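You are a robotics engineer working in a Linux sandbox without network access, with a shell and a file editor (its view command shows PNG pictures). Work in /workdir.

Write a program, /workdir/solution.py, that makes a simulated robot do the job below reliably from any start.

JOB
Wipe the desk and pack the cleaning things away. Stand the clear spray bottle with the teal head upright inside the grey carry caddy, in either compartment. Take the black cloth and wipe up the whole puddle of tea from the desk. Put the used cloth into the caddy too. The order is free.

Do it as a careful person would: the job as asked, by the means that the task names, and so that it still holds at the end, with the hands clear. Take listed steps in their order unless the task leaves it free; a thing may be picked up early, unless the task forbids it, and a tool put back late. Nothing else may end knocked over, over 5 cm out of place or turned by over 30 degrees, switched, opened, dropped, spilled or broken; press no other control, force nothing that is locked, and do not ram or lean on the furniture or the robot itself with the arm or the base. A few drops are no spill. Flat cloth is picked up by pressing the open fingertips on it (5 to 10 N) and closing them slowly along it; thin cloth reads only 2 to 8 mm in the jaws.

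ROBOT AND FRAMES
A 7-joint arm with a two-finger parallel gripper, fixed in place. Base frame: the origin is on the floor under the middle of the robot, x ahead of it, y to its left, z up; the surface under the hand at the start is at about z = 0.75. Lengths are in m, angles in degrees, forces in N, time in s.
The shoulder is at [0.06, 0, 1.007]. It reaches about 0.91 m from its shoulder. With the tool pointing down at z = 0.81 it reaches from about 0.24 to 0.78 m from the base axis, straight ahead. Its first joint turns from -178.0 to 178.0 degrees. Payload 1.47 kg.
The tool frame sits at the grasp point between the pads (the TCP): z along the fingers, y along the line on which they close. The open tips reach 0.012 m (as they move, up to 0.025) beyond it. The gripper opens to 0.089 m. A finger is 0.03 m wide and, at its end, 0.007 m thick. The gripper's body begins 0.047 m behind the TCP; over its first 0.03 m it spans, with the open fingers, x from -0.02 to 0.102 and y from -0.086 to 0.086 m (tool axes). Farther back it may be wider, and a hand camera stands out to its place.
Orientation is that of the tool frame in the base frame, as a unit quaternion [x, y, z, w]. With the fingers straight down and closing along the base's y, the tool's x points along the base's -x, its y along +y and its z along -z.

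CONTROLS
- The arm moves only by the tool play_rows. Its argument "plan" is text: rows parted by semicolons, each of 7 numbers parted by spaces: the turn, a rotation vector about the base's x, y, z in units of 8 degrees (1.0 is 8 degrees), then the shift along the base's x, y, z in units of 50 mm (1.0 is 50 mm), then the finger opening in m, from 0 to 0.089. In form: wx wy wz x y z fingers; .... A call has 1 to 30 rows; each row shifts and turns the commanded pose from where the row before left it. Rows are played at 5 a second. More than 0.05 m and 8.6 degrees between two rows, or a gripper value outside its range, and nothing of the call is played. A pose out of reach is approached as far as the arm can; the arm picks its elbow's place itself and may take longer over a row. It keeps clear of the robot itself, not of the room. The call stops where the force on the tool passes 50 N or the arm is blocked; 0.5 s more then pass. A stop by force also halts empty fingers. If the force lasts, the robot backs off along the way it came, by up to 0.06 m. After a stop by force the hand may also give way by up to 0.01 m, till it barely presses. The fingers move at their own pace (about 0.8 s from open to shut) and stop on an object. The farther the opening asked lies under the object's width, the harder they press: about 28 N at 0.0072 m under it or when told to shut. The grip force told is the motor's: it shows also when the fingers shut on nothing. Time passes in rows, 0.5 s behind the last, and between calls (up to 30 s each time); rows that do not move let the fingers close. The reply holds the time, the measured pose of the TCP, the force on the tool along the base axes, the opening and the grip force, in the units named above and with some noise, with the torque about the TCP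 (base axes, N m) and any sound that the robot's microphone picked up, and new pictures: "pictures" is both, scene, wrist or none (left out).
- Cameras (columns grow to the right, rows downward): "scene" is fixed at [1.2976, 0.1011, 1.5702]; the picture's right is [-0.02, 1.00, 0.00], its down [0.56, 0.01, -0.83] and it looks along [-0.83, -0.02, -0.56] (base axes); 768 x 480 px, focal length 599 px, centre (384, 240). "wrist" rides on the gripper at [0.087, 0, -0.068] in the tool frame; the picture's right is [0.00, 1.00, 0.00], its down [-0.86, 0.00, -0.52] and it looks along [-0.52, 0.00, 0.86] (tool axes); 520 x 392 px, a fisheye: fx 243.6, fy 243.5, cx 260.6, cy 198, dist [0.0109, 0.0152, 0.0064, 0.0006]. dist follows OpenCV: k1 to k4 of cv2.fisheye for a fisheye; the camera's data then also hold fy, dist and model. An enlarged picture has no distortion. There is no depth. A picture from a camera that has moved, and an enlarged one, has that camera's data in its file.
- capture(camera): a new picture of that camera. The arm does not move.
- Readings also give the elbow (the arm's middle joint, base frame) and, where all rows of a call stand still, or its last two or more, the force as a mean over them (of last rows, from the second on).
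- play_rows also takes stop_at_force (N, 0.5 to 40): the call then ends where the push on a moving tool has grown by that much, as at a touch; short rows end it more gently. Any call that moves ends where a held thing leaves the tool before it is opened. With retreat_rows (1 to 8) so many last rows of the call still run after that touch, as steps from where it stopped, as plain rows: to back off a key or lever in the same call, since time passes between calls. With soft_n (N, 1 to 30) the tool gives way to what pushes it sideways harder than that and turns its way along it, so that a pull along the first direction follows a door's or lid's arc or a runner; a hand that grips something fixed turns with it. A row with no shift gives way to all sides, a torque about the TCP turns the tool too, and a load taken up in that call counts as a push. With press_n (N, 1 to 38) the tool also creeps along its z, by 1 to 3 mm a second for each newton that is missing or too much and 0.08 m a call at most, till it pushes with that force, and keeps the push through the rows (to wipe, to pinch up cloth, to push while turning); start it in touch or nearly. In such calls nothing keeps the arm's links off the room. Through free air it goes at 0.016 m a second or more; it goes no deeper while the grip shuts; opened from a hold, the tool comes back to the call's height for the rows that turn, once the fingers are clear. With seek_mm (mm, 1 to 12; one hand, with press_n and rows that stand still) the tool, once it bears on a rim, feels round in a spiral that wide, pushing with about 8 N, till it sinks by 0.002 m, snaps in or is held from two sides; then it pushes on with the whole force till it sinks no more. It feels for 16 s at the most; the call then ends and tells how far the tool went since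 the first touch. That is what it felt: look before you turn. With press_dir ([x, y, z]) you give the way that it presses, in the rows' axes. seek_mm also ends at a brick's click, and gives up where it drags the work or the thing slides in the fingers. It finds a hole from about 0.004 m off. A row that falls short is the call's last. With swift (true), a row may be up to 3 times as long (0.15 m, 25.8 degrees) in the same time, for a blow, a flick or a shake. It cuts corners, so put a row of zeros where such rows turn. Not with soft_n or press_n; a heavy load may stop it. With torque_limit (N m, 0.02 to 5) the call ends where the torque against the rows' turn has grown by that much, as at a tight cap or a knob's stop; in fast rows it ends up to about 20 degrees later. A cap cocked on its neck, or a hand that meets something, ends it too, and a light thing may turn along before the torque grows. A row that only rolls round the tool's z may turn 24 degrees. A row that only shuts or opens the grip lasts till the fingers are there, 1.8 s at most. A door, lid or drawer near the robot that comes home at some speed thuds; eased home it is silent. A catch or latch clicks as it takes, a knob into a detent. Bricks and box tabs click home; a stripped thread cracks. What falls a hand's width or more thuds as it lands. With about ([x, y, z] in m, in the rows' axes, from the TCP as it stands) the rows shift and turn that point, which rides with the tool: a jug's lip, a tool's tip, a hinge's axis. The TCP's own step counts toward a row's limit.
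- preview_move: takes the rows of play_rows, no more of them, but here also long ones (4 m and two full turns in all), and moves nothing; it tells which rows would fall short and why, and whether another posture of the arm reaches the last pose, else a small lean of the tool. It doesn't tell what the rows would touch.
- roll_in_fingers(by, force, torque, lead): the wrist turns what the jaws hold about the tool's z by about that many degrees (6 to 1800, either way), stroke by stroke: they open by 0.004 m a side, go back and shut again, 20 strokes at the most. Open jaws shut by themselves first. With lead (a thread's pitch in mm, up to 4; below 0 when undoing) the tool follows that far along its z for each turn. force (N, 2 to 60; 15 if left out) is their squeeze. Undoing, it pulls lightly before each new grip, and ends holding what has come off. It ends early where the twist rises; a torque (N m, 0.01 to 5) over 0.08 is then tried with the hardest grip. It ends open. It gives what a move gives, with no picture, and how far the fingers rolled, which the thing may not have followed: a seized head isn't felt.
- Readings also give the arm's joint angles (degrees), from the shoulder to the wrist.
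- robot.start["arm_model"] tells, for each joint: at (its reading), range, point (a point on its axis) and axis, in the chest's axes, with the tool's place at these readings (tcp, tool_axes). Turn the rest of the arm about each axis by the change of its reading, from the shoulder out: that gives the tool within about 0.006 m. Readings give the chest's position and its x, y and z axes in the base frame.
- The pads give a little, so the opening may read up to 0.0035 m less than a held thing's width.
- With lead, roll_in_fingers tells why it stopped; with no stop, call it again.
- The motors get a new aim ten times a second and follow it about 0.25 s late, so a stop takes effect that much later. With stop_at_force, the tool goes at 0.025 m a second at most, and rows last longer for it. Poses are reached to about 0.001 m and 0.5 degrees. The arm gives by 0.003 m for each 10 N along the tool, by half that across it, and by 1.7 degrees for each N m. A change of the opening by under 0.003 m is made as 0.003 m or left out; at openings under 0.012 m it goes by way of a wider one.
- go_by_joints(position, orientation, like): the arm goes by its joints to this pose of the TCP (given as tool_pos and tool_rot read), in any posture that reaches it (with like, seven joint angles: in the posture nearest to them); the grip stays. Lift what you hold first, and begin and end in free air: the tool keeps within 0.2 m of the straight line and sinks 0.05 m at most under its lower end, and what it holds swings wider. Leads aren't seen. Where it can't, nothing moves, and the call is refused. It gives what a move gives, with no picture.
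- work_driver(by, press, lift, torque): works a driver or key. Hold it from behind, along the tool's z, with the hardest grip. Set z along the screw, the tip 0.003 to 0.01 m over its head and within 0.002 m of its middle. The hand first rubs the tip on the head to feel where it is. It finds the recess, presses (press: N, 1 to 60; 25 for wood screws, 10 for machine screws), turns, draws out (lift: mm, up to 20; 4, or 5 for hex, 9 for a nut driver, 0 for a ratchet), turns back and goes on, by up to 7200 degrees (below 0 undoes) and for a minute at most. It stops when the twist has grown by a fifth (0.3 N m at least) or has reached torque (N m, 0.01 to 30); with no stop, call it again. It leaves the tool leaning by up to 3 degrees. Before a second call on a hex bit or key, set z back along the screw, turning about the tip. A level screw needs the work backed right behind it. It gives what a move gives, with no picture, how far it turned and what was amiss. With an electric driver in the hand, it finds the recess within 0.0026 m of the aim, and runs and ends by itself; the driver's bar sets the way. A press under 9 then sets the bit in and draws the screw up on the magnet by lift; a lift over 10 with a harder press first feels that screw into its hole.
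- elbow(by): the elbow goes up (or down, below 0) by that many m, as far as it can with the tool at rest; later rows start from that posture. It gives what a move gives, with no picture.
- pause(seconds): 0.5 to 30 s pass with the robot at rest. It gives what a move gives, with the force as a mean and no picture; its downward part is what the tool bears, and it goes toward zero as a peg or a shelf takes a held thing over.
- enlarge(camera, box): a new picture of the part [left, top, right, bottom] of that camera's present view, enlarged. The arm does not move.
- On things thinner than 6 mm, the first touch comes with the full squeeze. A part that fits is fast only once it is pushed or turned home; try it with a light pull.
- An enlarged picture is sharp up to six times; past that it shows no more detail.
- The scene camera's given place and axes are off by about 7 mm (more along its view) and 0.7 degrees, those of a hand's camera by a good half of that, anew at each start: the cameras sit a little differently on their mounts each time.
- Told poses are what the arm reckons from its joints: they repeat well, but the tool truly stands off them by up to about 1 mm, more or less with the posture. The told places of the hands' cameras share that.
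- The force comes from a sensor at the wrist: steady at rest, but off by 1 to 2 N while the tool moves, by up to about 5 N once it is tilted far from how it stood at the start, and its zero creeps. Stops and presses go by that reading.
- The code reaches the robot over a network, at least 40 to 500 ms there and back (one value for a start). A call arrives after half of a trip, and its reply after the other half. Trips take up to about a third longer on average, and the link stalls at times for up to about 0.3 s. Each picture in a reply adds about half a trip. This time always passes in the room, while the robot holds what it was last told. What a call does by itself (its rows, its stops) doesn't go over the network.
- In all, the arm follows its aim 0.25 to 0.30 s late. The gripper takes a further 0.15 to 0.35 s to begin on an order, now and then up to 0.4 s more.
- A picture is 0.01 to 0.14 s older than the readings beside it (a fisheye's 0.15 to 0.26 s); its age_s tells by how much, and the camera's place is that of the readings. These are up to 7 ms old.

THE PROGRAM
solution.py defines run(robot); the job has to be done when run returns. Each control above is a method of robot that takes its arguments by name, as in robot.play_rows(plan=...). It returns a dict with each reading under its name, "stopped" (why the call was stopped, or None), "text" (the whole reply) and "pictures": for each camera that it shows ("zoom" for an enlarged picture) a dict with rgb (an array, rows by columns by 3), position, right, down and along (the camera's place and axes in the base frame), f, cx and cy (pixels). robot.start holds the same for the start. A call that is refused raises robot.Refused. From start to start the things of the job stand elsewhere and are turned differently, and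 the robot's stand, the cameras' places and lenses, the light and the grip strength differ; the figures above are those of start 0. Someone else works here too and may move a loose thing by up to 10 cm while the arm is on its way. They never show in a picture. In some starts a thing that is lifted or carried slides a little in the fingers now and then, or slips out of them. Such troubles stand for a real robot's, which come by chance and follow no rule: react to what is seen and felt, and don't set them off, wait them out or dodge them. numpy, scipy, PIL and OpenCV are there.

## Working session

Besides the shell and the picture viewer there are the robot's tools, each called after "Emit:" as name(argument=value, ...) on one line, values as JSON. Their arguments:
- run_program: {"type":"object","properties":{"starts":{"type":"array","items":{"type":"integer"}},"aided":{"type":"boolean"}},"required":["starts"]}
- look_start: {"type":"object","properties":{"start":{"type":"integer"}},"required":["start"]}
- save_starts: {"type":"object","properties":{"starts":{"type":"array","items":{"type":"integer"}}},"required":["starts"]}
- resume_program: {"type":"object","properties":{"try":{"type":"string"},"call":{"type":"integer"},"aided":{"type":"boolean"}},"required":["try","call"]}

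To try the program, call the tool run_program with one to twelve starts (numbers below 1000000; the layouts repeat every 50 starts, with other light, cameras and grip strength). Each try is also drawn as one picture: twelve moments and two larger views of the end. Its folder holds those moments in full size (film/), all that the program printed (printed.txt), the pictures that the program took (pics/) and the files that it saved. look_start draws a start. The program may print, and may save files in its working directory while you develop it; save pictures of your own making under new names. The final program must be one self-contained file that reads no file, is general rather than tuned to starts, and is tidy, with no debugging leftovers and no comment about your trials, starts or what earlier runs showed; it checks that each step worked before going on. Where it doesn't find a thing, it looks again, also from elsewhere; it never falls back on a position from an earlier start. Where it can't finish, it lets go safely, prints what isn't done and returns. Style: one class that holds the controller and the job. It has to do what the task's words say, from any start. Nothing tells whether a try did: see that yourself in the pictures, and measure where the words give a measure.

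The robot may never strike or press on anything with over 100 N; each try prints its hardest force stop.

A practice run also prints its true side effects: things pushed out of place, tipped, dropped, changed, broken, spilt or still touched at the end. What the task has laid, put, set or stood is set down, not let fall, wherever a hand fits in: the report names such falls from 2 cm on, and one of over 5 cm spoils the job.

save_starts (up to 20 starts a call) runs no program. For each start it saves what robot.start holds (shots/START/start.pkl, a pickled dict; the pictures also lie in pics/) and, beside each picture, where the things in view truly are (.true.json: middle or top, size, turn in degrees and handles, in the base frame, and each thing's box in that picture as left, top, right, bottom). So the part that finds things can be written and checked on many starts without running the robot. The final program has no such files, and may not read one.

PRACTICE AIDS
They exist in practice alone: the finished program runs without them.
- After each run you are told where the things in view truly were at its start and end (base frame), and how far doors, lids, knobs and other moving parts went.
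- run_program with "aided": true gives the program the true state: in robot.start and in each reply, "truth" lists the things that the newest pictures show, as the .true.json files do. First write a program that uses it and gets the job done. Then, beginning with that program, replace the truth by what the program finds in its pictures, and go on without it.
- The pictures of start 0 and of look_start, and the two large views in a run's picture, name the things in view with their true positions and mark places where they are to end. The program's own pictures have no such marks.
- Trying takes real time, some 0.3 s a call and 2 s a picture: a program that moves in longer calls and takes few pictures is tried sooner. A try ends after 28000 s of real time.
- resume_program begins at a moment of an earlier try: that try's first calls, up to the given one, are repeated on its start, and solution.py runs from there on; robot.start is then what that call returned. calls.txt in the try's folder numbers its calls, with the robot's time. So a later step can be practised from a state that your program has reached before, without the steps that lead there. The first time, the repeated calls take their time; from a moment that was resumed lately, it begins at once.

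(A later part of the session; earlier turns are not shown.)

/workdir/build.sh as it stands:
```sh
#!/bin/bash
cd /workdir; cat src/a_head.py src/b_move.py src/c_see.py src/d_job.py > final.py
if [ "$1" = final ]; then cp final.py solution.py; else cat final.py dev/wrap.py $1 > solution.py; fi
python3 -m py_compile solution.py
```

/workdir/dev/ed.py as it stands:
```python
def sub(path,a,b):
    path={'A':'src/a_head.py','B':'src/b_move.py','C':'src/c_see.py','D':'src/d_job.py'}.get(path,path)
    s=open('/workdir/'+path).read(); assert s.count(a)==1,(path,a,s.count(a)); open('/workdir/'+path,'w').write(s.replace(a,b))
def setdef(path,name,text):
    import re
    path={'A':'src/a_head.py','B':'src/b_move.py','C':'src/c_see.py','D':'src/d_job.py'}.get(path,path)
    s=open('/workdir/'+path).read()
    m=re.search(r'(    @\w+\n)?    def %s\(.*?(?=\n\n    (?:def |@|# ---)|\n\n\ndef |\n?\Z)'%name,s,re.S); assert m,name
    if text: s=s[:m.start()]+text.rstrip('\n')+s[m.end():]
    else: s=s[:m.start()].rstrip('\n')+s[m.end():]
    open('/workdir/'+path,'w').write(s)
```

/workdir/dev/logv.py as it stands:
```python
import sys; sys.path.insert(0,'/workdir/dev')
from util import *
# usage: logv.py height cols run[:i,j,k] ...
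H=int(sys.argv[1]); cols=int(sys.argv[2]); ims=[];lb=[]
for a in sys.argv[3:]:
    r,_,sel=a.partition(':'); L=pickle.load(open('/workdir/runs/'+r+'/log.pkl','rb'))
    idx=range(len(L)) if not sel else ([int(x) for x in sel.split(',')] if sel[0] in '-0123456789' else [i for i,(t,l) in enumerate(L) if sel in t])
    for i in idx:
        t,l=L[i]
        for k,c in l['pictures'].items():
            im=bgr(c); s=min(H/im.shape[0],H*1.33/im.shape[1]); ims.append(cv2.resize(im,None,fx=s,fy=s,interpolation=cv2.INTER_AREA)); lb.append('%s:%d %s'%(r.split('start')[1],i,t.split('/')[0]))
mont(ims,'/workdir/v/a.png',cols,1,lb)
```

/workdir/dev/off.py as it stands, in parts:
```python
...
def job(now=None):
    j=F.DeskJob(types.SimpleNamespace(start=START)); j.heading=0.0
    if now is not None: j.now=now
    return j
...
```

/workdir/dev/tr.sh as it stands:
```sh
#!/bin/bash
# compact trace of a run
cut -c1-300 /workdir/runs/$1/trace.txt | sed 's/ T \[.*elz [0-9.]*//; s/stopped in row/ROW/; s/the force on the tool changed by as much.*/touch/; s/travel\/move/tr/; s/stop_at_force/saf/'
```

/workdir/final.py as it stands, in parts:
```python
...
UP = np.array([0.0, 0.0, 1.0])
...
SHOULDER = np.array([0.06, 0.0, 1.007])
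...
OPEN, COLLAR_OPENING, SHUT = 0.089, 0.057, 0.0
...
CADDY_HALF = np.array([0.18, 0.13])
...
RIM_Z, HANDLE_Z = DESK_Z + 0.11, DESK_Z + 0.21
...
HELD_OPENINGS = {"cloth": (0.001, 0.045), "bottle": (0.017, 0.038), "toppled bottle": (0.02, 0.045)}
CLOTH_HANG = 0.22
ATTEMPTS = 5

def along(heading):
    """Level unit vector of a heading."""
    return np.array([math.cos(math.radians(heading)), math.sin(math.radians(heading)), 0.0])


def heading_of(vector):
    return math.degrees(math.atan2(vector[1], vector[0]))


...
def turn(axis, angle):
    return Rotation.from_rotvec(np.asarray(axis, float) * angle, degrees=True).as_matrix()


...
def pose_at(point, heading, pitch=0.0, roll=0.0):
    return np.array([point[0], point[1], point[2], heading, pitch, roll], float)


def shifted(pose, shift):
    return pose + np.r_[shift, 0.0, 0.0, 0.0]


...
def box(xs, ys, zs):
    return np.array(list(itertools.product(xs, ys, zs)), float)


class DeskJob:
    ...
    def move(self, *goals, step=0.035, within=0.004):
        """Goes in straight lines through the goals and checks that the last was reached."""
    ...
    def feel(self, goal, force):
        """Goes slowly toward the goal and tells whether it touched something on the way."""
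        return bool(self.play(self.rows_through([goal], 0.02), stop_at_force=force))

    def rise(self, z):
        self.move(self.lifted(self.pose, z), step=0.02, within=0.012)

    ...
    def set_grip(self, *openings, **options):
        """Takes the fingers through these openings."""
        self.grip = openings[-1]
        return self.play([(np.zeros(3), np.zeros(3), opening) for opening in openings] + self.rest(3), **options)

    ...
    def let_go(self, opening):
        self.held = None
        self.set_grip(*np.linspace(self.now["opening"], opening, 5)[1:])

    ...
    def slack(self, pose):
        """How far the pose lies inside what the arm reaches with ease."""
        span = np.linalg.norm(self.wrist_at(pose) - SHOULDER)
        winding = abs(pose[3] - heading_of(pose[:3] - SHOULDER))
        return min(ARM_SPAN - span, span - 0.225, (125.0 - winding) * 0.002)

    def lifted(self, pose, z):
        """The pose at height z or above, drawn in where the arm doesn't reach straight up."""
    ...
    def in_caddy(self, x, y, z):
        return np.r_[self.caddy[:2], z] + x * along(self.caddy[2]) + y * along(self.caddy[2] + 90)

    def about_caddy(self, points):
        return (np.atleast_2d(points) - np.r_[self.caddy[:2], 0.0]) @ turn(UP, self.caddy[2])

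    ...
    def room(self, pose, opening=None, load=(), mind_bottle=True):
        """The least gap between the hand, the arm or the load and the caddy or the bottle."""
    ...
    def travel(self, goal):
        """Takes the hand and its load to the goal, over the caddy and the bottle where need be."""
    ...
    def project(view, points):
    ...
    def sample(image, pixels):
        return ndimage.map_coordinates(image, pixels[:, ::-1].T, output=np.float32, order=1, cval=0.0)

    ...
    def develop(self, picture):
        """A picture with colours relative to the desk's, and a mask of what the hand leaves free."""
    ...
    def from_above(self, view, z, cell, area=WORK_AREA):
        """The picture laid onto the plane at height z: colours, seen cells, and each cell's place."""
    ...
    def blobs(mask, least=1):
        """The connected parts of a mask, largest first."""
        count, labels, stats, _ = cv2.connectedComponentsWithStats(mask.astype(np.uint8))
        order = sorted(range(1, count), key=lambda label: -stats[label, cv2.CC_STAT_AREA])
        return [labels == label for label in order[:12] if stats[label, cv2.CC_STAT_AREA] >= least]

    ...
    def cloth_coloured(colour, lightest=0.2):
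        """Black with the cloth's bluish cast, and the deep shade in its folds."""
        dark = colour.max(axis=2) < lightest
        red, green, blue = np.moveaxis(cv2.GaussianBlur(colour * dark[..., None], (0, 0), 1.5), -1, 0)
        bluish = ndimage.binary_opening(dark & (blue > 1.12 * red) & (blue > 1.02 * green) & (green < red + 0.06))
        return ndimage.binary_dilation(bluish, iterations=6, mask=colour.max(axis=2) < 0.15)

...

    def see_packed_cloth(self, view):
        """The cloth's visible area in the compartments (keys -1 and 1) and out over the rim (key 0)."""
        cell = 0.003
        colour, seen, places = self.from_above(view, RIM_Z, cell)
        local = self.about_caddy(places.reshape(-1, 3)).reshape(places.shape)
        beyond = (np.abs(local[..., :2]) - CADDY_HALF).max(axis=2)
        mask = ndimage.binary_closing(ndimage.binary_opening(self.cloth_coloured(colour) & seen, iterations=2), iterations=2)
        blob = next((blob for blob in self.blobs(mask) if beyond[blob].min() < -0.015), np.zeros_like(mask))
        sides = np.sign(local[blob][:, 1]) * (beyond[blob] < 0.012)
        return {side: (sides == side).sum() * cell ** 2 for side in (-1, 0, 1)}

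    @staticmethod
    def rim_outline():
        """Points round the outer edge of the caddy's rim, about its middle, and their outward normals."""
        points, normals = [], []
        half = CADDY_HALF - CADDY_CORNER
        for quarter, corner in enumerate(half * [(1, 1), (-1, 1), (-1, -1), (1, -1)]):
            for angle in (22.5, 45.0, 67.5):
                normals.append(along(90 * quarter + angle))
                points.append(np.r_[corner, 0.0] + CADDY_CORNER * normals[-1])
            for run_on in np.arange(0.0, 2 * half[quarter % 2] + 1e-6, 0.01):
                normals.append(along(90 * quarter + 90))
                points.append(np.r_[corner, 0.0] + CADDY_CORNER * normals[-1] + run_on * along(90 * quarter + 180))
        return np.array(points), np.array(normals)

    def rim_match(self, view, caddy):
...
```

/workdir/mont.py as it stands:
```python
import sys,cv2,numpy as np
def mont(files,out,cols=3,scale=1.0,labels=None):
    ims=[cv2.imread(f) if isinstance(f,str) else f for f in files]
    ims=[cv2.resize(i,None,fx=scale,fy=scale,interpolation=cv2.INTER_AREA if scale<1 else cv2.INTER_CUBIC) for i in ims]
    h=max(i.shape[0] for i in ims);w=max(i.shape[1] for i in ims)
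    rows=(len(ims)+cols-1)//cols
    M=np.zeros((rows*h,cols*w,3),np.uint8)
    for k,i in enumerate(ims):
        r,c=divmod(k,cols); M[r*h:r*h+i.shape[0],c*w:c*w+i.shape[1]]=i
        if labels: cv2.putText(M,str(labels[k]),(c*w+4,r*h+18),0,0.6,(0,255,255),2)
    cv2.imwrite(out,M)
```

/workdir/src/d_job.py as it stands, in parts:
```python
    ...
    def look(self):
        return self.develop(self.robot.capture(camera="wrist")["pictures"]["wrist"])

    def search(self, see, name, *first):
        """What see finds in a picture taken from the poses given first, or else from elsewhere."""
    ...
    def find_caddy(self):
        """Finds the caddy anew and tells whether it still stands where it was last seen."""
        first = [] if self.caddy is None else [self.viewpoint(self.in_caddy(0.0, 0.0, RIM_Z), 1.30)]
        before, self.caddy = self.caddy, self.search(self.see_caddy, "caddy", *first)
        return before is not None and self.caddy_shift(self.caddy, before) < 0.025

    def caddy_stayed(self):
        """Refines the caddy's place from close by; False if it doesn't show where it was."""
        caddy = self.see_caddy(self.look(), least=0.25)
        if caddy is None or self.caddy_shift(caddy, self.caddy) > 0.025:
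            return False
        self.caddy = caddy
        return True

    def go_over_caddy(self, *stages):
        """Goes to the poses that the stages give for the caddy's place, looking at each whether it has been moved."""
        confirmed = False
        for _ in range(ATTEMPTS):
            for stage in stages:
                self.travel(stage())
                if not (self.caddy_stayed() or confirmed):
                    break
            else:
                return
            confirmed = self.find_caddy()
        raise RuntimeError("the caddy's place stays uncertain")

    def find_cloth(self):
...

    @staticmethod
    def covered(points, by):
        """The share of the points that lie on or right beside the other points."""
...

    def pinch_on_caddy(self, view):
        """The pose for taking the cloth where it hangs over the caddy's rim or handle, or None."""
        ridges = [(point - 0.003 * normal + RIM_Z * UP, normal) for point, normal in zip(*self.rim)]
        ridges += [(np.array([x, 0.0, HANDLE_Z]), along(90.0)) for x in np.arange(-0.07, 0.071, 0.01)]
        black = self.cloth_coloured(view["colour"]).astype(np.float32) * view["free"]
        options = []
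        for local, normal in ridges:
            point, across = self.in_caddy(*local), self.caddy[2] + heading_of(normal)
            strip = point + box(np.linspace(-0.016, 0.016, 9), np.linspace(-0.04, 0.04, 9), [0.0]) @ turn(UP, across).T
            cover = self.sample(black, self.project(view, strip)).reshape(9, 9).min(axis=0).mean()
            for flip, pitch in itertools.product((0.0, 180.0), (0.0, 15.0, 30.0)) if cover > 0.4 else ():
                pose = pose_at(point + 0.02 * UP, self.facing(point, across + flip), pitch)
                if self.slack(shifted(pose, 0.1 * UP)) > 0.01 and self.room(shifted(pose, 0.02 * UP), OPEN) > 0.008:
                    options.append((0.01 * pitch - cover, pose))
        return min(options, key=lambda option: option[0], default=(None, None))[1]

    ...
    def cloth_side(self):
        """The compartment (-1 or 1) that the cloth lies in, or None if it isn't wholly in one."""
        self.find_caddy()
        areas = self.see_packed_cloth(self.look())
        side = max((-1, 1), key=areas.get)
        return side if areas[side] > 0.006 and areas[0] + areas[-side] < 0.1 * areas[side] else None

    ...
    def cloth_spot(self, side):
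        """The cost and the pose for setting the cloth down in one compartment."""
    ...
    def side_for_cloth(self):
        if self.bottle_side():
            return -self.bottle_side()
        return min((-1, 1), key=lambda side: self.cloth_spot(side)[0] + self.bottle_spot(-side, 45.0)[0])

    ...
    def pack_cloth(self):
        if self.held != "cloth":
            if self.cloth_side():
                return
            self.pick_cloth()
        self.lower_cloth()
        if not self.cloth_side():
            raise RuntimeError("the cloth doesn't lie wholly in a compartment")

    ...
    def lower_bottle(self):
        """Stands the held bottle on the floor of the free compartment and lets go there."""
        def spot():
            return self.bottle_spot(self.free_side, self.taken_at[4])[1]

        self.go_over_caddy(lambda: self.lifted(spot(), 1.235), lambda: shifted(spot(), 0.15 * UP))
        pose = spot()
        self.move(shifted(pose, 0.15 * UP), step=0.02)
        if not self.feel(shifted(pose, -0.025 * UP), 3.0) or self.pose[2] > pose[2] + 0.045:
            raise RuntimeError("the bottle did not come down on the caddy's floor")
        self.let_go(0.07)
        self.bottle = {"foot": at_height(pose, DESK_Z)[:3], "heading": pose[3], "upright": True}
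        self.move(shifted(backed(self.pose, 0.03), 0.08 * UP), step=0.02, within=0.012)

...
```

```bash
cd /workdir && for r in 029_start311 029_start328; do echo == $r; dev/tr.sh $r | sed -n '/pinch\/feel/,/pick_bottle/p' | cut -c1-170 | head -48; done; python3 dev/logv.py 392 3 029_start311:pack_cloth 029_start328:pack_cloth
```

```text
== 029_start311
23.4 wipe_up/pick_cloth/pinch/feel {'saf': 4.0} 0.529 -0.383 0.765 -27 0 0 F [0.3, 0.1, 0.7] o 0.0888 0.1 ROW 7: touch
25.1 wipe_up/pick_cloth/pinch {'press_n': 7.0} 0.530 -0.384 0.764 -27 0 0 F [-0.6, 0.5, 7.0] o 0.0893 0.6  
28.2 wipe_up/pick_cloth/pinch/set_grip {'press_n': 7.0} 0.531 -0.385 0.772 -27 1 0 F [-0.1, -0.2, 0.0] o 0.0672 0.1 ROW 6: the held thing left the tool; the commanded pos
30.3 wipe_up/pick_cloth/pinch {'press_n': 7.0} 0.533 -0.386 0.771 -27 1 -0 F [-0.7, 0.8, 7.0] o 0.068 1.1  
37.1 wipe_up/pick_cloth/pinch/set_grip {'press_n': 7.0} 0.533 -0.386 0.777 -27 1 -0 F [0.2, 0.2, 6.6] o 0.0073 16.8  
41.0 wipe_up/pick_cloth/pinch/rise/move  0.531 -0.385 1.035 -27 1 0 F [0.0, -0.1, -0.6] o 0.0073 15.4  
44.3 wipe_up/wipe/tr  0.453 -0.074 1.040 -15 -0 -0 F [0.3, 0.2, -0.4] o 0.0073 15.3  
47.0 wipe_up/wipe/move  0.454 -0.073 0.899 -15 0 0 F [0.2, 0.1, 0.1] o 0.0073 15.7  
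52.9 wipe_up/wipe/feel {'saf': 4.0} 0.455 -0.074 0.783 -15 0 0 F [0.1, 0.0, 0.7] o 0.0073 15.4 ROW 7: touch
59.8 wipe_up/wipe {'press_n': 6.0, 'press_dir': [0.0, 0.0, -1.0]} 0.491 -0.084 0.779 -15 0 -0 F [-0.8, -1.4, 5.7] o 0.0073 15.8  
66.6 wipe_up/wipe {'press_n': 6.0, 'press_dir': [0.0, 0.0, -1.0]} 0.467 -0.031 0.779 -15 0 -0 F [1.4, -1.0, 5.5] o 0.0073 15.9  
68.4 wipe_up/wipe {'press_n': 6.0, 'press_dir': [0.0, 0.0, -1.0]} 0.455 -0.072 0.779 -15 0 0 F [-0.1, 1.5, 6.2] o 0.0073 15.5  
72.3 wipe_up/wipe/rise/move  0.453 -0.074 1.037 -15 -0 -0 F [0.4, -0.1, -0.6] o 0.0073 15.7  
74.8 wipe_up/tea_left/tr  0.417 -0.271 1.060 -11 10 0 F [0.2, 0.0, 0.0] o 0.0073 15.9  
    TRUTH cloth [0.433, -0.255, 0.892] None None 1.064
  pic 3 wipe_up/tea_left/look
    tea_left None
77.8 pack_cloth/lower_cloth/go_over_caddy/tr  0.353 -0.221 1.149 -11 10 0 F [0.1, 0.1, -0.7] o 0.0073 15.2  
82.2 pack_cloth/lower_cloth/go_over_caddy/tr  0.225 0.264 1.149 66 -0 -10 F [-0.2, -0.4, -0.4] o 0.0025 3.4  
84.7 pack_cloth/lower_cloth/go_over_caddy/tr  0.321 0.415 1.100 75 0 -10 F [-0.3, 0.4, -0.6] o 0.0025 3.4  
    TRUTH cloth [0.285, 0.403, 0.936] None None 1.104
  pic 4 pack_cloth/lower_cloth/go_over_caddy/caddy_stayed/look
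    see_caddy [0.386, 0.391, 73.325]
89.3 pack_cloth/lower_cloth/move  0.312 0.412 0.991 74 0 -10 F [0.1, 0.2, -0.5] o 0.0025 2.9  
95.3 pack_cloth/lower_cloth/feel {'saf': 6.0} 0.312 0.412 0.860 74 0 -10 F [0.0, 0.2, -0.6] o 0.0025 3.2  
97.9 pack_cloth/lower_cloth/let_go/set_grip  0.312 0.412 0.861 74 -0 -10 F [-0.1, 0.0, -0.2] o 0.0221 0.0  
101.0 pack_cloth/lower_cloth/rise/move  0.312 0.412 1.049 73 0 -10 F [0.1, 0.0, 0.2] o 0.0221 0.0  
103.8 pack_cloth/lower_cloth/set_grip  0.312 0.412 1.049 73 -0 -10 F [0.0, -0.1, 0.2] o 0.0885 0.1  
106.0 pack_cloth/cloth_side/find_caddy/search/tr  0.348 0.346 1.207 50 20 0 F [-0.2, -0.1, -0.1] o 0.0885 0.1  
    TRUTH cloth [0.296, 0.394, 0.798] None None 0.878
  pic 5 pack_cloth/cloth_side/find_caddy/search/look
    see_caddy [0.387, 0.398, 74.143]
  pic 6 pack_cloth/cloth_side/look
    see_packed_cloth {-1: 0.0, 0: 0.0, 1: 0.0141}
108.9 pack_bottle/bottle_packed/find_caddy/search/tr  0.349 0.353 1.206 51 20 0 F [0.0, 0.1, -0.1] o 0.0885 0.0  
  pic 7 pack_bottle/bottle_packed/find_caddy/search/look
    see_caddy [0.387, 0.397, 74.269]
  pic 8 pack_bottle/bottle_packed/look
    see_packed_cloth {-1: 0.0, 0: 0.0, 1: 0.014}
113.5 pack_bottle/bottle_packed/find_bottle/search/tr  0.538 0.047 1.192 6 39 -0 F [0.1, 0.8, 0.2] o 0.0885 0.1  
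  pic 9 pack_bottle/bottle_packed/find_bottle/search/look
    see_standing_bottle [0.76, 0.07, 0.75] -69 fit 0.83
    see_lying_bottle None
FAULT bottle pick_bottle/set_grip [-0.07236531 -0.02442941  0.        ] -7.622155400151486
== 029_start328
20.9 wipe_up/pick_cloth/pinch/feel {'saf': 4.0} 0.535 -0.429 0.765 -27 -0 0 F [-0.1, -0.1, 1.0] o 0.0888 0.1 ROW 7: touch
22.3 wipe_up/pick_cloth/pinch {'press_n': 7.0} 0.536 -0.429 0.764 -27 0 0 F [-0.7, 0.7, 7.1] o 0.0892 0.1  
28.1 wipe_up/pick_cloth/pinch/set_grip {'press_n': 7.0} 0.536 -0.429 0.777 -27 0 -0 F [-0.2, 0.4, 6.8] o 0.0075 17.0  
31.7 wipe_up/pick_cloth/pinch/rise/move  0.535 -0.428 1.035 -27 0 0 F [-0.2, 0.0, -0.4] o 0.0072 14.9  
34.7 wipe_up/wipe/tr  0.457 -0.114 1.041 -15 -0 -0 F [-0.2, -0.1, -0.3] o 0.0072 14.9  
37.1 wipe_up/wipe/move  0.458 -0.116 0.900 -15 -0 0 F [-0.1, 0.0, -0.3] o 0.0072 15.2  
42.8 wipe_up/wipe/feel {'saf': 4.0} 0.458 -0.115 0.782 -15 -0 -0 F [0.0, 0.1, 2.0] o 0.0068 15.3 ROW 7: touch
49.4 wipe_up/wipe {'press_n': 6.0, 'press_dir': [0.0, 0.0, -1.0]} 0.494 -0.125 0.780 -15 0 -0 F [-0.9, -1.0, 5.3] o 0.0068 15.3  
56.0 wipe_up/wipe {'press_n': 6.0, 'press_dir': [0.0, 0.0, -1.0]} 0.470 -0.073 0.780 -15 1 0 F [1.1, -0.4, 6.3] o 0.0068 14.6  
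57.6 wipe_up/wipe {'press_n': 6.0, 'press_dir': [0.0, 0.0, -1.0]} 0.459 -0.115 0.780 -15 0 0 F [-0.3, 1.3, 6.3] o 0.0068 14.7  
61.1 wipe_up/wipe/rise/move  0.457 -0.114 1.037 -15 0 0 F [-0.2, 0.0, -0.6] o 0.0068 14.7  
63.4 wipe_up/tea_left/tr  0.402 -0.307 1.060 -16 10 0 F [0.3, -0.4, 0.0] o 0.0068 14.7  
    TRUTH cloth [0.406, -0.297, 0.896] None None 1.071
  pic 3 wipe_up/tea_left/look
64.9 wipe_up/tea_left/tr  0.379 -0.384 1.061 -16 10 -0 F [-0.2, 0.0, -0.2] o 0.0068 14.6  
    TRUTH cloth [0.383, -0.373, 0.897] None None 1.072
  pic 4 wipe_up/tea_left/look
    tea_left None
67.1 pack_cloth/lower_cloth/go_over_caddy/tr  0.329 -0.321 1.149 -16 10 -0 F [0.2, 0.7, -0.5] o 0.0068 14.4  
72.2 pack_cloth/lower_cloth/go_over_caddy/tr  0.399 0.307 1.149 50 15 -10 F [-0.2, -0.1, -0.2] o 0.006 12.1  
74.4 pack_cloth/lower_cloth/go_over_caddy/tr  0.532 0.429 1.100 57 15 -10 F [-0.2, 0.2, -0.3] o 0.0029 3.4  
    TRUTH cloth [0.505, 0.431, 0.941] None None 1.111
  pic 5 pack_cloth/lower_cloth/go_over_caddy/caddy_stayed/look
    see_caddy [0.582, 0.387, 56.81]
78.4 pack_cloth/lower_cloth/move  0.518 0.428 0.991 57 15 -10 F [-0.2, 0.2, -0.1] o 0.0029 3.0  
84.3 pack_cloth/lower_cloth/feel {'saf': 6.0} 0.517 0.429 0.859 57 15 -10 F [-0.3, 0.1, 0.3] o 0.0029 2.8  
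87.2 pack_cloth/lower_cloth/let_go/set_grip  0.517 0.429 0.860 57 15 -10 F [1.3, -0.7, 0.9] o 0.0227 0.1  
90.0 pack_cloth/lower_cloth/rise/move  0.517 0.429 1.050 57 15 -10 F [-0.2, 0.0, -0.2] o 0.0231 0.1  
92.4 pack_cloth/lower_cloth/set_grip  0.517 0.429 1.050 57 15 -10 F [-0.2, 0.1, 0.1] o 0.0884 0.1  
94.2 pack_cloth/cloth_side/find_caddy/search/tr  0.535 0.352 1.206 36 20 -0 F [-0.3, -0.1, 0.1] o 0.0888 0.1  
    TRUTH cloth [0.516, 0.423, 0.802] None None 0.878
  pic 6 pack_cloth/cloth_side/find_caddy/search/look
    see_caddy [0.591, 0.389, 56.382]
  pic 7 pack_cloth/cloth_side/look
    see_packed_cloth {-1: 0.0, 0: 0.0003, 1: 0.0142}
96.1 pack_bottle/bottle_packed/find_caddy/search/tr  0.543 0.355 1.206 36 20 -0 F [-0.2, -0.1, -0.1] o 0.0884 0.0  
  pic 8 pack_bottle/bottle_packed/find_caddy/search/look
    see_caddy [0.59, 0.388, 56.533]
  pic 9 pack_bottle/bottle_packed/look
    see_packed_cloth {-1: 0.0, 0: 0.0003, 1: 0.0143}
99.6 pack_bottle/bottle_packed/find_bottle/search/tr  0.537 0.018 1.192 2 39 0 F [0.0, 0.1, 0.0] o 0.0884 0.0  
  pic 10 pack_bottle/bottle_packed/find_bottle/search/look
    see_standing_bottle [0.764, 0.025, 0.75] -67 fit 0.83
    see_lying_bottle None
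FAULT bottle pick_bottle/set_grip [-0.07173796  0.01902724  0.        ] -4.619390980586214
```

View /workdir/runs/029_start311/film.png

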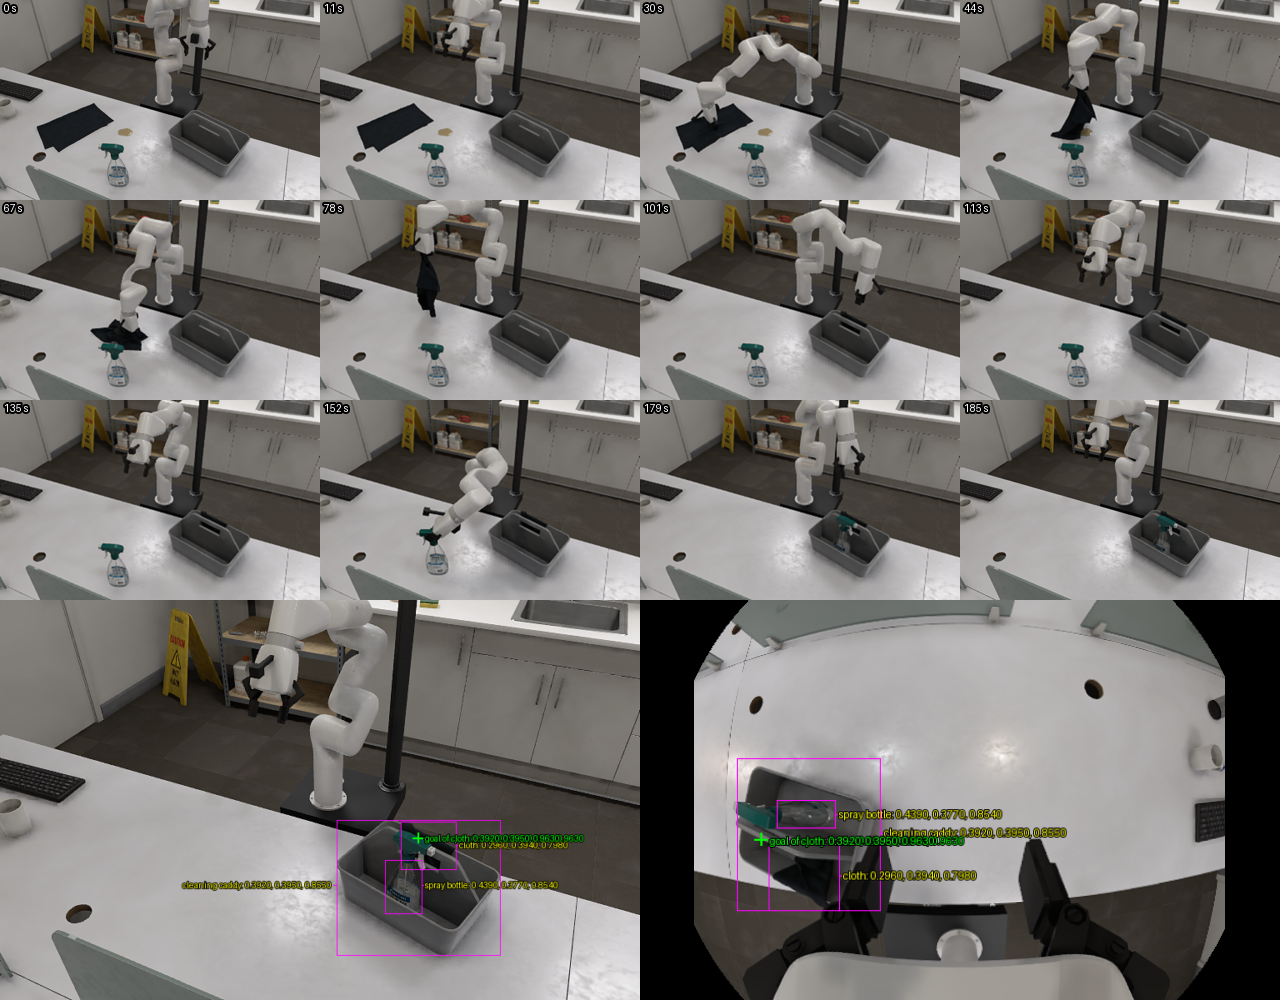

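View /workdir/v/a.png

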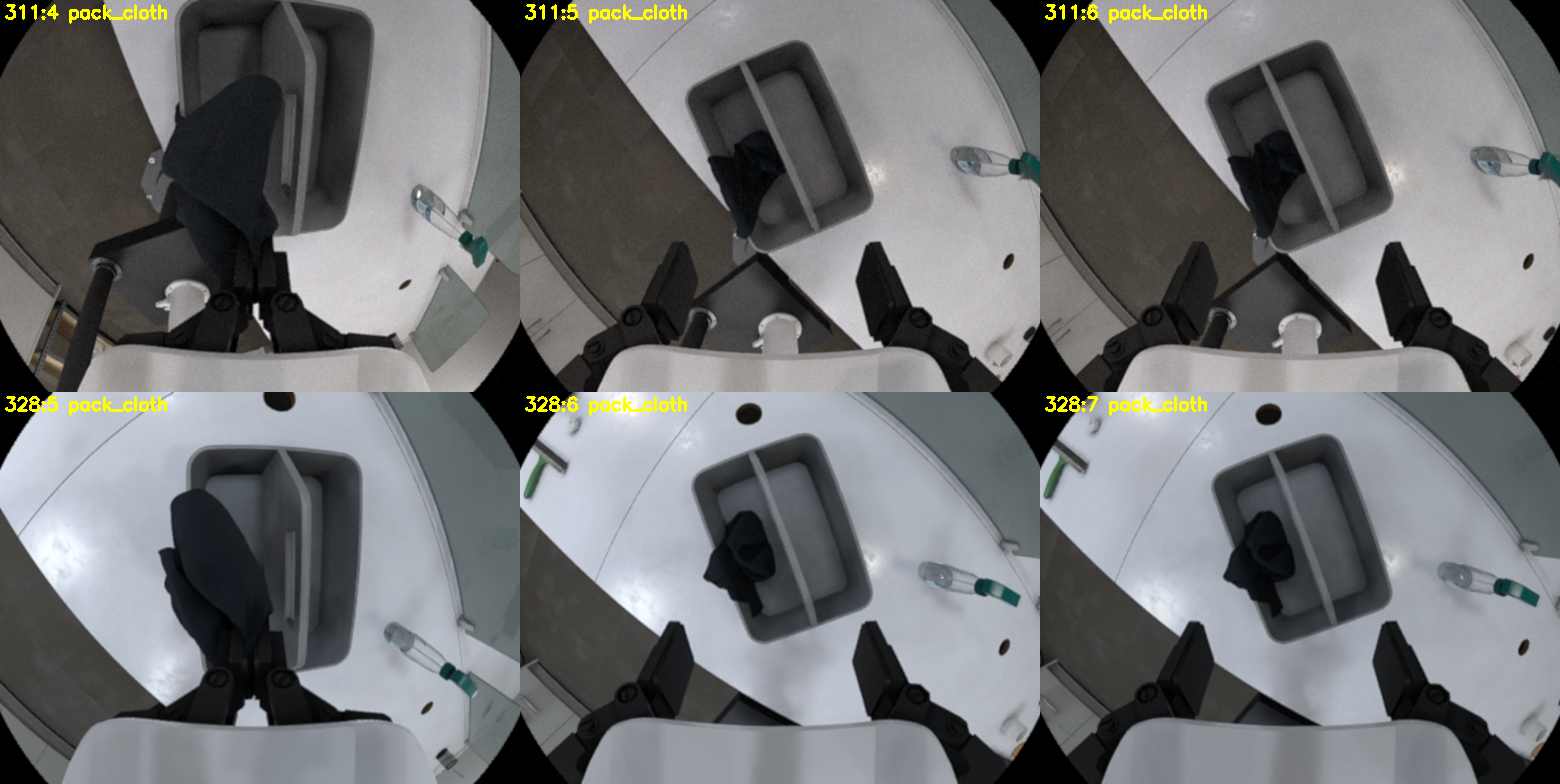

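```bash
cd /workdir && python3 - <<'E'
import glob,re,numpy as np
for f in sorted(glob.glob('runs/*/trace.txt')):
    L=open(f).read().splitlines(); o=[];h=[];np_=0;pos=None
    for i,l in enumerate(L):
        m=re.search(r'^\S+ (\S*) (\{.*\})? ?(\S+) (\S+) (\S+) (\S+) (\S+) (\S+) F (\[.*?\]) o (\S+) (\S+) T',l)
        if m:
            z=float(m[5])
            if 'pinch/set_grip' in m[1] and not o: np_+=1
            if 'pinch/rise' in m[1] or 'lower_cloth/feel' in m[1]: o.append('%.1f/%.0f'%(float(m[10])*1e3,float(m[11])))
        if 'TRUTH cloth' in l and i+1<len(L) and 'tea_left/look' in L[i+1]:
            c=eval(re.search(r'\[.*\]',l)[0]); h.append(round(z-c[2],3))
    if h: print(f.split('/')[1],np_,o,h[:1],'LONG' if h[0]>0.12 else '')
E
```

```text
Traceback (most recent call last):
  File "<stdin>", line 11, in <module>
NameError: name 'z' is not defined
```

```bash
cd /workdir && cat dev/util.py; cat dev/off.py; ls runs | cut -c1-3 | uniq -c | tr '\n' ' '
```

```text
import sys,pickle,json,glob,cv2,numpy as np,math
sys.path.insert(0,'/workdir'); sys.path.insert(0,'/workdir/dev')
from base import *
from mont import mont
def rays(c,uv):
    uv=np.atleast_2d(np.asarray(uv,float)); x=(uv[:,0]-c['cx'])/c['f']; y=(uv[:,1]-c['cy'])/c.get('fy',c['f'])
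    if c.get('model')=='fisheye':
        rd=np.hypot(x,y)+1e-12; th=rd.copy(); k=c['dist']
        for _ in range(8):
            t2=th*th; th=rd/(1+t2*(k[0]+t2*(k[1]+t2*(k[2]+t2*k[3]))))
        x,y,z=x/rd*np.sin(th),y/rd*np.sin(th),np.cos(th)
    else: z=np.ones_like(x)
    d=np.outer(x,c['right'])+np.outer(y,c['down'])+np.outer(z,c['along'])
    return d/np.linalg.norm(d,axis=1)[:,None]
def bgr(c): return cv2.cvtColor(c['rgb'],cv2.COLOR_RGB2BGR)
def plane_view(c,o,ex,ey,w,h,res):
    X,Y=np.meshgrid(np.arange(w)*res,np.arange(h)*res)
    P=np.asarray(o)+X.reshape(-1,1)*np.asarray(ex)+Y.reshape(-1,1)*np.asarray(ey)
    uv=project(c,P).astype(np.float32).reshape(h,w,2)
    return cv2.remap(bgr(c),uv[...,0],uv[...,1],cv2.INTER_LINEAR)
def loadpic(stem):
    c=json.load(open(stem+'.json'))
    for k in ('position','right','down','along','dist'):
        if k in c: c[k]=np.array(c[k])
    c['rgb']=cv2.cvtColor(cv2.imread(stem+'.png'),cv2.COLOR_BGR2RGB); return c
import sys,time; sys.path.insert(0,'/workdir/dev')
from util import *
import importlib.util, types
spec=importlib.util.spec_from_file_location('final','/workdir/final.py'); F=importlib.util.module_from_spec(spec); spec.loader.exec_module(F)
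START=pickle.load(open('/workdir/shots/0/start.pkl','rb'))
def job(now=None):
    j=F.DeskJob(types.SimpleNamespace(start=START)); j.heading=0.0
    if now is not None: j.now=now
    return j
def pics(run,sel=''):
    for i,(t,l) in enumerate(pickle.load(open('/workdir/runs/'+run+'/log.pkl','rb'))):
        if sel in t:
            j=job(l); cam=list(l['pictures'])[0]
            yield i,t,j,j.develop(l['pictures'][cam]),{x['name']:x for x in l.get('truth',[])},cam
      1 002       1 003       1 004       3 005       3 006       1 007       1 008      12 009      12 010      12 011      12 012       4 013       4 014      12 015       6 016       1 017       1 018       1 019       1 020       1 021       1 022       1 023       1 024       1 025      10 026       6 027       6 028      12 029 
```

```bash
cd /workdir && cat > dev/hang.py <<'E'
import glob,re,numpy as np,sys
for f in sorted(glob.glob('/workdir/runs/*/trace.txt')):
    if f.split('/')[-2]<sys.argv[1]: continue
    L=open(f).read().splitlines(); o=[];h=[];np_=0;z=0;at=None;tr=None
    for i,l in enumerate(L):
        m=re.search(r'^\S+ (\S*) (\{.*\})? ?(\S+) (\S+) (\S+) (\S+) (\S+) (\S+) F (\[.*?\]) o (\S+) (\S+) T',l)
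        if m:
            z=float(m[5])
            if 'pinch/set_grip' in m[1] and not o: np_+=1; at=np.array([float(m[3]),float(m[4])])
            if 'pinch/rise' in m[1] or 'lower_cloth/feel' in m[1]: o.append('%.1f/%.0f'%(float(m[10])*1e3,float(m[11])))
        if 'TRUTH cloth' in l:
            c=eval(re.search(r'\[.*\]',l)[0])
            if tr is None: tr=np.array(c[:2])
            if i+1<len(L) and 'tea_left/look' in L[i+1]: h.append(round(z-c[2],3))
    if h:
        d=at-tr; a=np.radians(-27); d=np.round([d@[np.cos(a),np.sin(a)],d@[-np.sin(a),np.cos(a)]],3)
        print(f.split('/')[-2],np_,*o,h[0],d,'LONG' if h[0]>0.12 else '')
E
python3 dev/hang.py 009
```

```text
Traceback (most recent call last):
  File "/workdir/dev/hang.py", line 16, in <module>
    d=at-tr; a=np.radians(-27); d=np.round([d@[np.cos(a),np.sin(a)],d@[-np.sin(a),np.cos(a)]],3)
      ~~^~~
TypeError: unsupported operand type(s) for -: 'NoneType' and 'float'
```

```bash
cd /workdir && sed -i 's/    if h:$/    if h and at is not None:/' dev/hang.py && python3 dev/hang.py 009
```

```text
010_start13 1 6.1/14 6.1/14 5.1/27 0.091 [0.009 0.002] 
010_start14 1 4.0/5 4.0/5 3.6/4 0.088 [0.005 0.008] 
010_start15 1 4.0/4 4.0/4 4.0/4 0.09 [0.006 0.008] 
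010_start16 1 5.6/28 5.6/28 5.3/27 0.089 [0.004 0.004] 
010_start17 1 4.4/4 4.4/5 4.4/5 0.091 [0.004 0.005] 
010_start18 1 8.0/21 8.0/21 4.0/28 0.093 [-0.001  0.008] 
010_start50 1 4.4/28 4.4/28 3.9/28 0.092 [0.005 0.009] 
010_start52 1 6.7/18 6.7/18 5.9/15 0.093 [-0.     0.011] 
010_start53 1 3.7/6 3.7/7 3.7/6 0.089 [0.008 0.005] 
010_start59 1 7.3/25 7.3/25 5.6/21 0.089 [0.006 0.011] 
010_start61 1 6.5/15 6.5/14 5.2/28 0.089 [0.005 0.001] 
010_start62 1 6.8/12 6.8/12 4.4/4 0.095 [0.004 0.007] 
013_start151 1 4.1/4 4.1/4 0.09 [0.009 0.008] 
013_start153 2 3.2/28 3.2/28 0.09 [0.004 0.013] 
013_start157 2 3.9/29 3.6/28 0.088 [0.006 0.004] 
013_start163 1 3.2/21 3.2/20 0.089 [0.008 0.004] 
014_start151 1 7.3/12 4.9/6 0.091 [0.012 0.008] 
014_start153 1 5.1/28 4.9/29 0.089 [0.001 0.012] 
014_start157 1 6.0/14 5.1/27 0.089 [0.003 0.004] 
014_start163 1 5.2/21 5.2/21 0.09 [0.009 0.001] 
026_start200 3 5.3/26 9.5/22 8.7/21 0.093 [ 0.012 -0.001] 
026_start203 1 3.8/4 7.7/23 7.7/23 0.049 [0.004 0.008] 
026_start206 1 3.5/7 7.2/24 6.7/23 0.089 [0.002 0.008] 
026_start209 1 0.0/22 6.7/20 6.4/19 0.054 [0.007 0.   ] 
026_start212 1 4.1/5 8.4/22 7.6/22 0.042 [0.008 0.008] 
026_start215 1 0.0/22 8.9/25 8.4/24 0.043 [0.01  0.009] 
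026_start218 1 0.0/22 10.5/23 9.7/21 0.032 [0.002 0.004] 
026_start221 1 7.1/11 11.6/21 10.9/18 0.079 [0.004 0.014] 
026_start224 1 4.0/4 14.7/16 12.4/21 0.092 [0.008 0.005] 
026_start227 1 0.0/21 10.0/22 8.5/18 0.035 [0.004 0.009] 
027_start201 1 6.4/15 0.09 [0.007 0.002] 
027_start204 1 6.1/11 0.09 [0.007 0.006] 
027_start207 1 4.3/8 0.088 [0.001 0.   ] 
027_start210 1 6.8/10 0.094 [0.009 0.013] 
027_start213 1 6.8/12 0.092 [0.001 0.004] 
027_start216 1 3.9/6 0.09 [0.011 0.008] 
028_start251 1 7.3/25 5.7/18 5.7/17 0.092 [ 0.003 -0.004] 
028_start254 2 3.2/28 9.2/24 8.8/22 0.094 [0.009 0.006] 
028_start257 1 6.1/21 0.089 [0.007 0.01 ] 
028_start260 1 8.5/25 12.2/26 10.9/21 0.091 [0.017 0.008] 
028_start263 1 7.2/16 10.1/25 8.9/21 0.093 [0.004 0.005] 
028_start266 1 3.2/28 0.087 [0.005 0.005] 
029_start300 1 6.7/13 5.9/12 0.092 [0.007 0.009] 
029_start302 1 3.6/24 3.6/24 0.087 [0.012 0.004] 
029_start305 1 8.0/17 8.0/18 0.093 [-0.     0.009] 
029_start308 1 6.3/8 3.2/27 0.093 [0.007 0.008] 
029_start311 2 7.3/15 2.5/3 0.168 [0.011 0.005] LONG
029_start314 1 7.2/17 6.8/17 0.092 [ 0.005 -0.001] 
029_start317 1 6.4/14 5.2/28 0.09 [0.01  0.002] 
029_start319 1 6.7/10 6.5/8 0.091 [0.007 0.002] 
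029_start322 1 6.5/11 4.9/28 0.093 [ 0.012 -0.002] 
029_start325 1 6.5/9 6.5/9 0.091 [0.009 0.002] 
029_start328 1 7.2/15 2.9/3 0.164 [0.01  0.013] LONG
029_start331 1 7.5/16 7.5/16 0.095 [0.007 0.009] 
```

```bash
cd /workdir && cat > dev/rimcov.py <<'E'
import sys; sys.path.insert(0,'/workdir/dev')
from off import *
from multiprocessing import Pool
def one(run):
    out=[]
    try: L=pickle.load(open('/workdir/runs/'+run+'/log.pkl','rb'))
    except Exception: return out
    for i,(t,l) in enumerate(L):
        if t.endswith('cloth_side/look') and l.get('caddy') is not None:
            j=job(l); j.caddy=l['caddy']; v=j.develop(l['pictures']['wrist'])
            black=j.cloth_coloured(v['colour']).astype(np.float32)*v['free']
            spin=F.turn(F.UP,j.caddy[2]); P=j.rim[0]@spin.T+[*j.caddy[:2],F.RIM_Z]; N=j.rim[1]@spin.T
            c=[int((j.sample(black,j.project(v,P+o*N))>0.5).sum()) for o in(-0.008,-0.003,0.0,0.003)]
            out.append((run,i,c))
    return out
runs=[r.split('/')[-1] for r in sorted(glob.glob('/workdir/runs/*')) if r.split('/')[-1]>=sys.argv[1]]
with Pool(4) as p: R=sum(p.map(one,runs),[])
print(len(R))
for r in R:
    if sum(r[2]): print(*r)
E
python3 dev/rimcov.py 009
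```

```text
110
016_start122 8 [0, 0, 0, 2]
016_start72 7 [0, 0, 0, 2]
016_start73 7 [0, 0, 0, 1]
027_start207 8 [10, 9, 9, 9]
028_start257 6 [9, 9, 9, 14]
029_start311 6 [17, 14, 5, 2]
029_start328 7 [10, 8, 7, 7]
```

```bash
cd /workdir && cp -r src src_v2 && cd dev && cat > e.py <<'E'
from ed import *
sub('A',"CLOTH_HANG = 0.22\n","CLOTH_HANG, UNFOLDED_HANG = 0.22, 0.37\n")
sub('B','''    @staticmethod
    def facing(''','''    def aloft(self, pose, z):
        """The pose at height z or as high as the arm gets, with the fingers swung outward as far as that takes."""
        outward = 60.0 * along(heading_of(pose[:3] - SHOULDER) - pose[3])[:2]
        for height, share in itertools.product(np.arange(z, pose[2], -0.02), np.linspace(0.0, 1.0, 13)):
            high = np.r_[pose[:2], height, pose[3], (1.0 - share) * pose[4:] + share * outward]
            if self.slack(high) > 0.012:
                return high
        return pose

    @staticmethod
    def facing(''')
setdef('C','see_packed_cloth','''    def see_packed_cloth(self, view):
        """The cloth's visible area in each of the two compartments, -1 and 1."""
        cell = 0.003
        colour, seen, places = self.from_above(view, RIM_Z, cell)
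        local = self.about_caddy(places.reshape(-1, 3)).reshape(places.shape)
        inside = (np.abs(local[..., :2]) < CADDY_HALF).all(axis=2)
        mask = ndimage.binary_opening(self.cloth_coloured(colour) & seen & inside, iterations=2)
        blob = next(iter(self.blobs(ndimage.binary_closing(mask, iterations=2))), mask)
        return {side: (side * local[blob][:, 1] > 0.0).sum() * cell ** 2 for side in (-1, 1)}

    def see_draped_cloth(self, view):
        """Points of the caddy's rim and handle that the cloth lies over: (share covered round it, point, normal)."""
        ridges = [(point - 0.003 * normal + RIM_Z * UP, normal) for point, normal in zip(*self.rim)]
        ridges += [(np.array([x, 0.0, HANDLE_Z]), along(90.0)) for x in np.arange(-0.07, 0.071, 0.01)]
        black = self.cloth_coloured(view["colour"]).astype(np.float32) * view["free"]
        strip = box((-0.008, -0.004, 0.0), np.linspace(-0.04, 0.04, 9), [0.0])
        draped = []
        for local, normal in ridges:
            point, across = self.in_caddy(*local), self.caddy[2] + heading_of(normal)
            pixels = self.project(view, point + strip @ turn(UP, across).T)
            cover = self.sample(black, pixels).reshape(3, -1).min(axis=0).mean()
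            if cover > 0.35:
                draped.append((cover, point, across))
        return draped
''')
sub('C','(share covered round it, point, normal)','(share covered nearby, point, heading across)')
setdef('D','pinch_on_caddy','''    def pinch_on_caddy(self, view):
        """The pose for taking the cloth where it hangs over the caddy's rim or handle, or None."""
        options = []
        for cover, point, across in self.see_draped_cloth(view):
            for flip, pitch in itertools.product((0.0, 180.0), (0.0, 15.0, 30.0)):
                pose = pose_at(point + 0.02 * UP, self.facing(point, across + flip), pitch)
                if self.slack(shifted(pose, 0.1 * UP)) > 0.01 and self.room(shifted(pose, 0.02 * UP), OPEN) > 0.008:
                    options.append((0.01 * pitch - cover, pose))
        return min(options, key=lambda option: option[0], default=(None, None))[1]
''')
setdef('D','cloth_side','''    def cloth_packed(self):
        """Looks whether the cloth lies in one compartment, with nothing of it over the rim or the handle."""
        self.find_caddy()
        view = self.look()
        least, most = sorted(self.see_packed_cloth(view).values())
        return most > 0.006 and least < 0.1 * most and not self.see_draped_cloth(view)
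''')
setdef('D','go_over_caddy','''    def go_over_caddy(self, *stages):
        """Makes the stages of an approach to the caddy, looking after each whether it has been moved."""
        confirmed = False
        for _ in range(ATTEMPTS):
            for stage in stages:
                stage()
                if not (self.caddy_stayed() or confirmed):
                    break
            else:
                return
            confirmed = self.find_caddy()
        raise RuntimeError("the caddy's place stays uncertain")
''')
setdef('D','lower_cloth','''    def lead_in(self, side, hang):
        """Leads the lower end of a cloth that hangs this far past the rim, by keeping it to the divider."""
        pose = self.cloth_spot(side)[1]
        leaning = shifted(pose, -0.035 * side * along(self.caddy[2] + 90))
        stops = ((pose, 0.02), (leaning, 0.02), (leaning, -0.06), (pose, -0.09))
        self.move(*(self.aloft(stop, RIM_Z + hang + over) for stop, over in stops), step=0.015, within=0.008)

    def lower_cloth(self):
        """Lowers the cloth, however long it hangs, into one compartment and lets go there."""
        side = None

        def approach():
            nonlocal side
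            side = self.side_for_cloth()
            pose = self.cloth_spot(side)[1]
            if pose is None:
                raise RuntimeError("the caddy is out of reach")
            self.travel(self.aloft(pose, HANDLE_Z + UNFOLDED_HANG + 0.02))
            self.lead_in(side, UNFOLDED_HANG)
            self.move(self.aloft(pose, RIM_Z + CLOTH_HANG + 0.02), step=0.015, within=0.008)

        self.find_caddy()
        self.go_over_caddy(approach)
        self.lead_in(side, CLOTH_HANG)
        self.feel(self.cloth_spot(side)[1], 6.0)
        self.let_go(self.now["opening"] + 0.02)
        self.rise(HANDLE_Z + 0.09)
        self.set_grip(OPEN)
''')
sub('D','''            if self.cloth_side():
                return''','''            if self.cloth_packed():
                return''')
sub('D','if not self.cloth_side():','if not self.cloth_packed():')
sub('D','''        self.go_over_caddy(lambda: self.lifted(spot(), 1.235), lambda: shifted(spot(), 0.15 * UP))''',
'''        self.go_over_caddy(lambda: self.travel(self.lifted(spot(), 1.235)),
                           lambda: self.travel(shifted(spot(), 0.15 * UP)))''')
E
python3 e.py; cd ..; ./build.sh; cat > dev/drape.py <<'E'
import sys; sys.path.insert(0,'/workdir/dev')
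from off import *
from multiprocessing import Pool
def one(run):
    out=[]
    try: L=pickle.load(open('/workdir/runs/'+run+'/log.pkl','rb'))
    except Exception: return out
    for i,(t,l) in enumerate(L):
        if t.endswith(('cloth_side/look','cloth_packed/look')) and l.get('caddy') is not None:
            j=job(l); j.caddy=l['caddy']; v=j.develop(l['pictures']['wrist'])
            d=j.see_draped_cloth(v); a=sorted(j.see_packed_cloth(v).values()); p=j.pinch_on_caddy(v)
            out.append((run,i,np.round(a,4),len(d),round(max([x[0] for x in d],default=0),2),None if p is None else np.round(p,2).tolist()))
    return out
runs=[r.split('/')[-1] for r in sorted(glob.glob('/workdir/runs/*')) if r.split('/')[-1]>=sys.argv[1]]
with Pool(4) as p: R=sum(p.map(one,runs),[])
print(len(R), len({r[0] for r in R}))
for r in R:
    if r[3] or 0<r[2][1]<0.009 or r[2][0]>0: print(*r)
E
python3 dev/drape.py 009; grep -n "" runs/029_start311/calls.txt | sed -n 18,42p | cut -c1-110;  grep -n "" runs/029_start328/calls.txt | sed -n 18,42p | cut -c1-110
```

```text
110 96
027_start207 8 [0.     0.0177] 11 1.0 [0.4, 0.36, 0.88, 27.77, 0.0, 0.0]
028_start254 6 [0.0135 0.0161] 15 1.0 [0.48, 0.43, 0.98, 58.51, 0.0, 0.0]
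028_start257 6 [0.     0.0036] 11 1.0 [0.34, 0.47, 0.88, 26.71, 0.0, 0.0]
028_start260 6 [0.0133 0.0151] 15 1.0 [0.44, 0.4, 0.98, 162.71, 0.0, 0.0]
028_start263 7 [0.0101 0.0125] 15 1.0 [0.58, 0.25, 0.98, -89.17, 0.0, 0.0]
029_start311 6 [0.    0.014] 18 0.88 [0.25, 0.37, 0.88, 164.14, 0.0, 0.0]
029_start328 7 [0.     0.0136] 10 0.88 [0.47, 0.44, 0.88, 146.38, 0.0, 0.0]
18:18 59.8 s play_rows
19:19 66.6 s play_rows
20:20 68.4 s play_rows
21:21 72.3 s play_rows
22:22 74.8 s play_rows
23:23 75.1 s capture
24:24 77.8 s play_rows
25:25 82.2 s play_rows
26:26 84.7 s play_rows
27:27 85.0 s capture
28:28 89.3 s play_rows
29:29 95.3 s play_rows
30:30 97.9 s play_rows
31:31 101.0 s play_rows
32:32 103.8 s play_rows
33:33 106.0 s play_rows
34:34 106.3 s capture
35:35 107.5 s capture
36:36 108.9 s play_rows
37:37 109.3 s capture
38:38 110.4 s capture
39:39 113.5 s play_rows
40:40 113.8 s capture
41:41 116.0 s play_rows
42:42 119.3 s play_rows
18:18 57.6 s play_rows
19:19 61.1 s play_rows
20:20 63.4 s play_rows
21:21 63.5 s capture
22:22 64.9 s play_rows
23:23 65.0 s capture
24:24 67.1 s play_rows
25:25 72.2 s play_rows
26:26 74.4 s play_rows
27:27 74.5 s capture
28:28 78.4 s play_rows
29:29 84.3 s play_rows
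30:30 87.2 s play_rows
31:31 90.0 s play_rows
32:32 92.4 s play_rows
33:33 94.2 s play_rows
34:34 94.2 s capture
35:35 95.0 s capture
36:36 96.1 s play_rows
37:37 96.2 s capture
38:38 96.9 s capture
39:39 99.6 s play_rows
40:40 99.7 s capture
41:41 101.6 s play_rows
42:42 104.4 s play_rows
```

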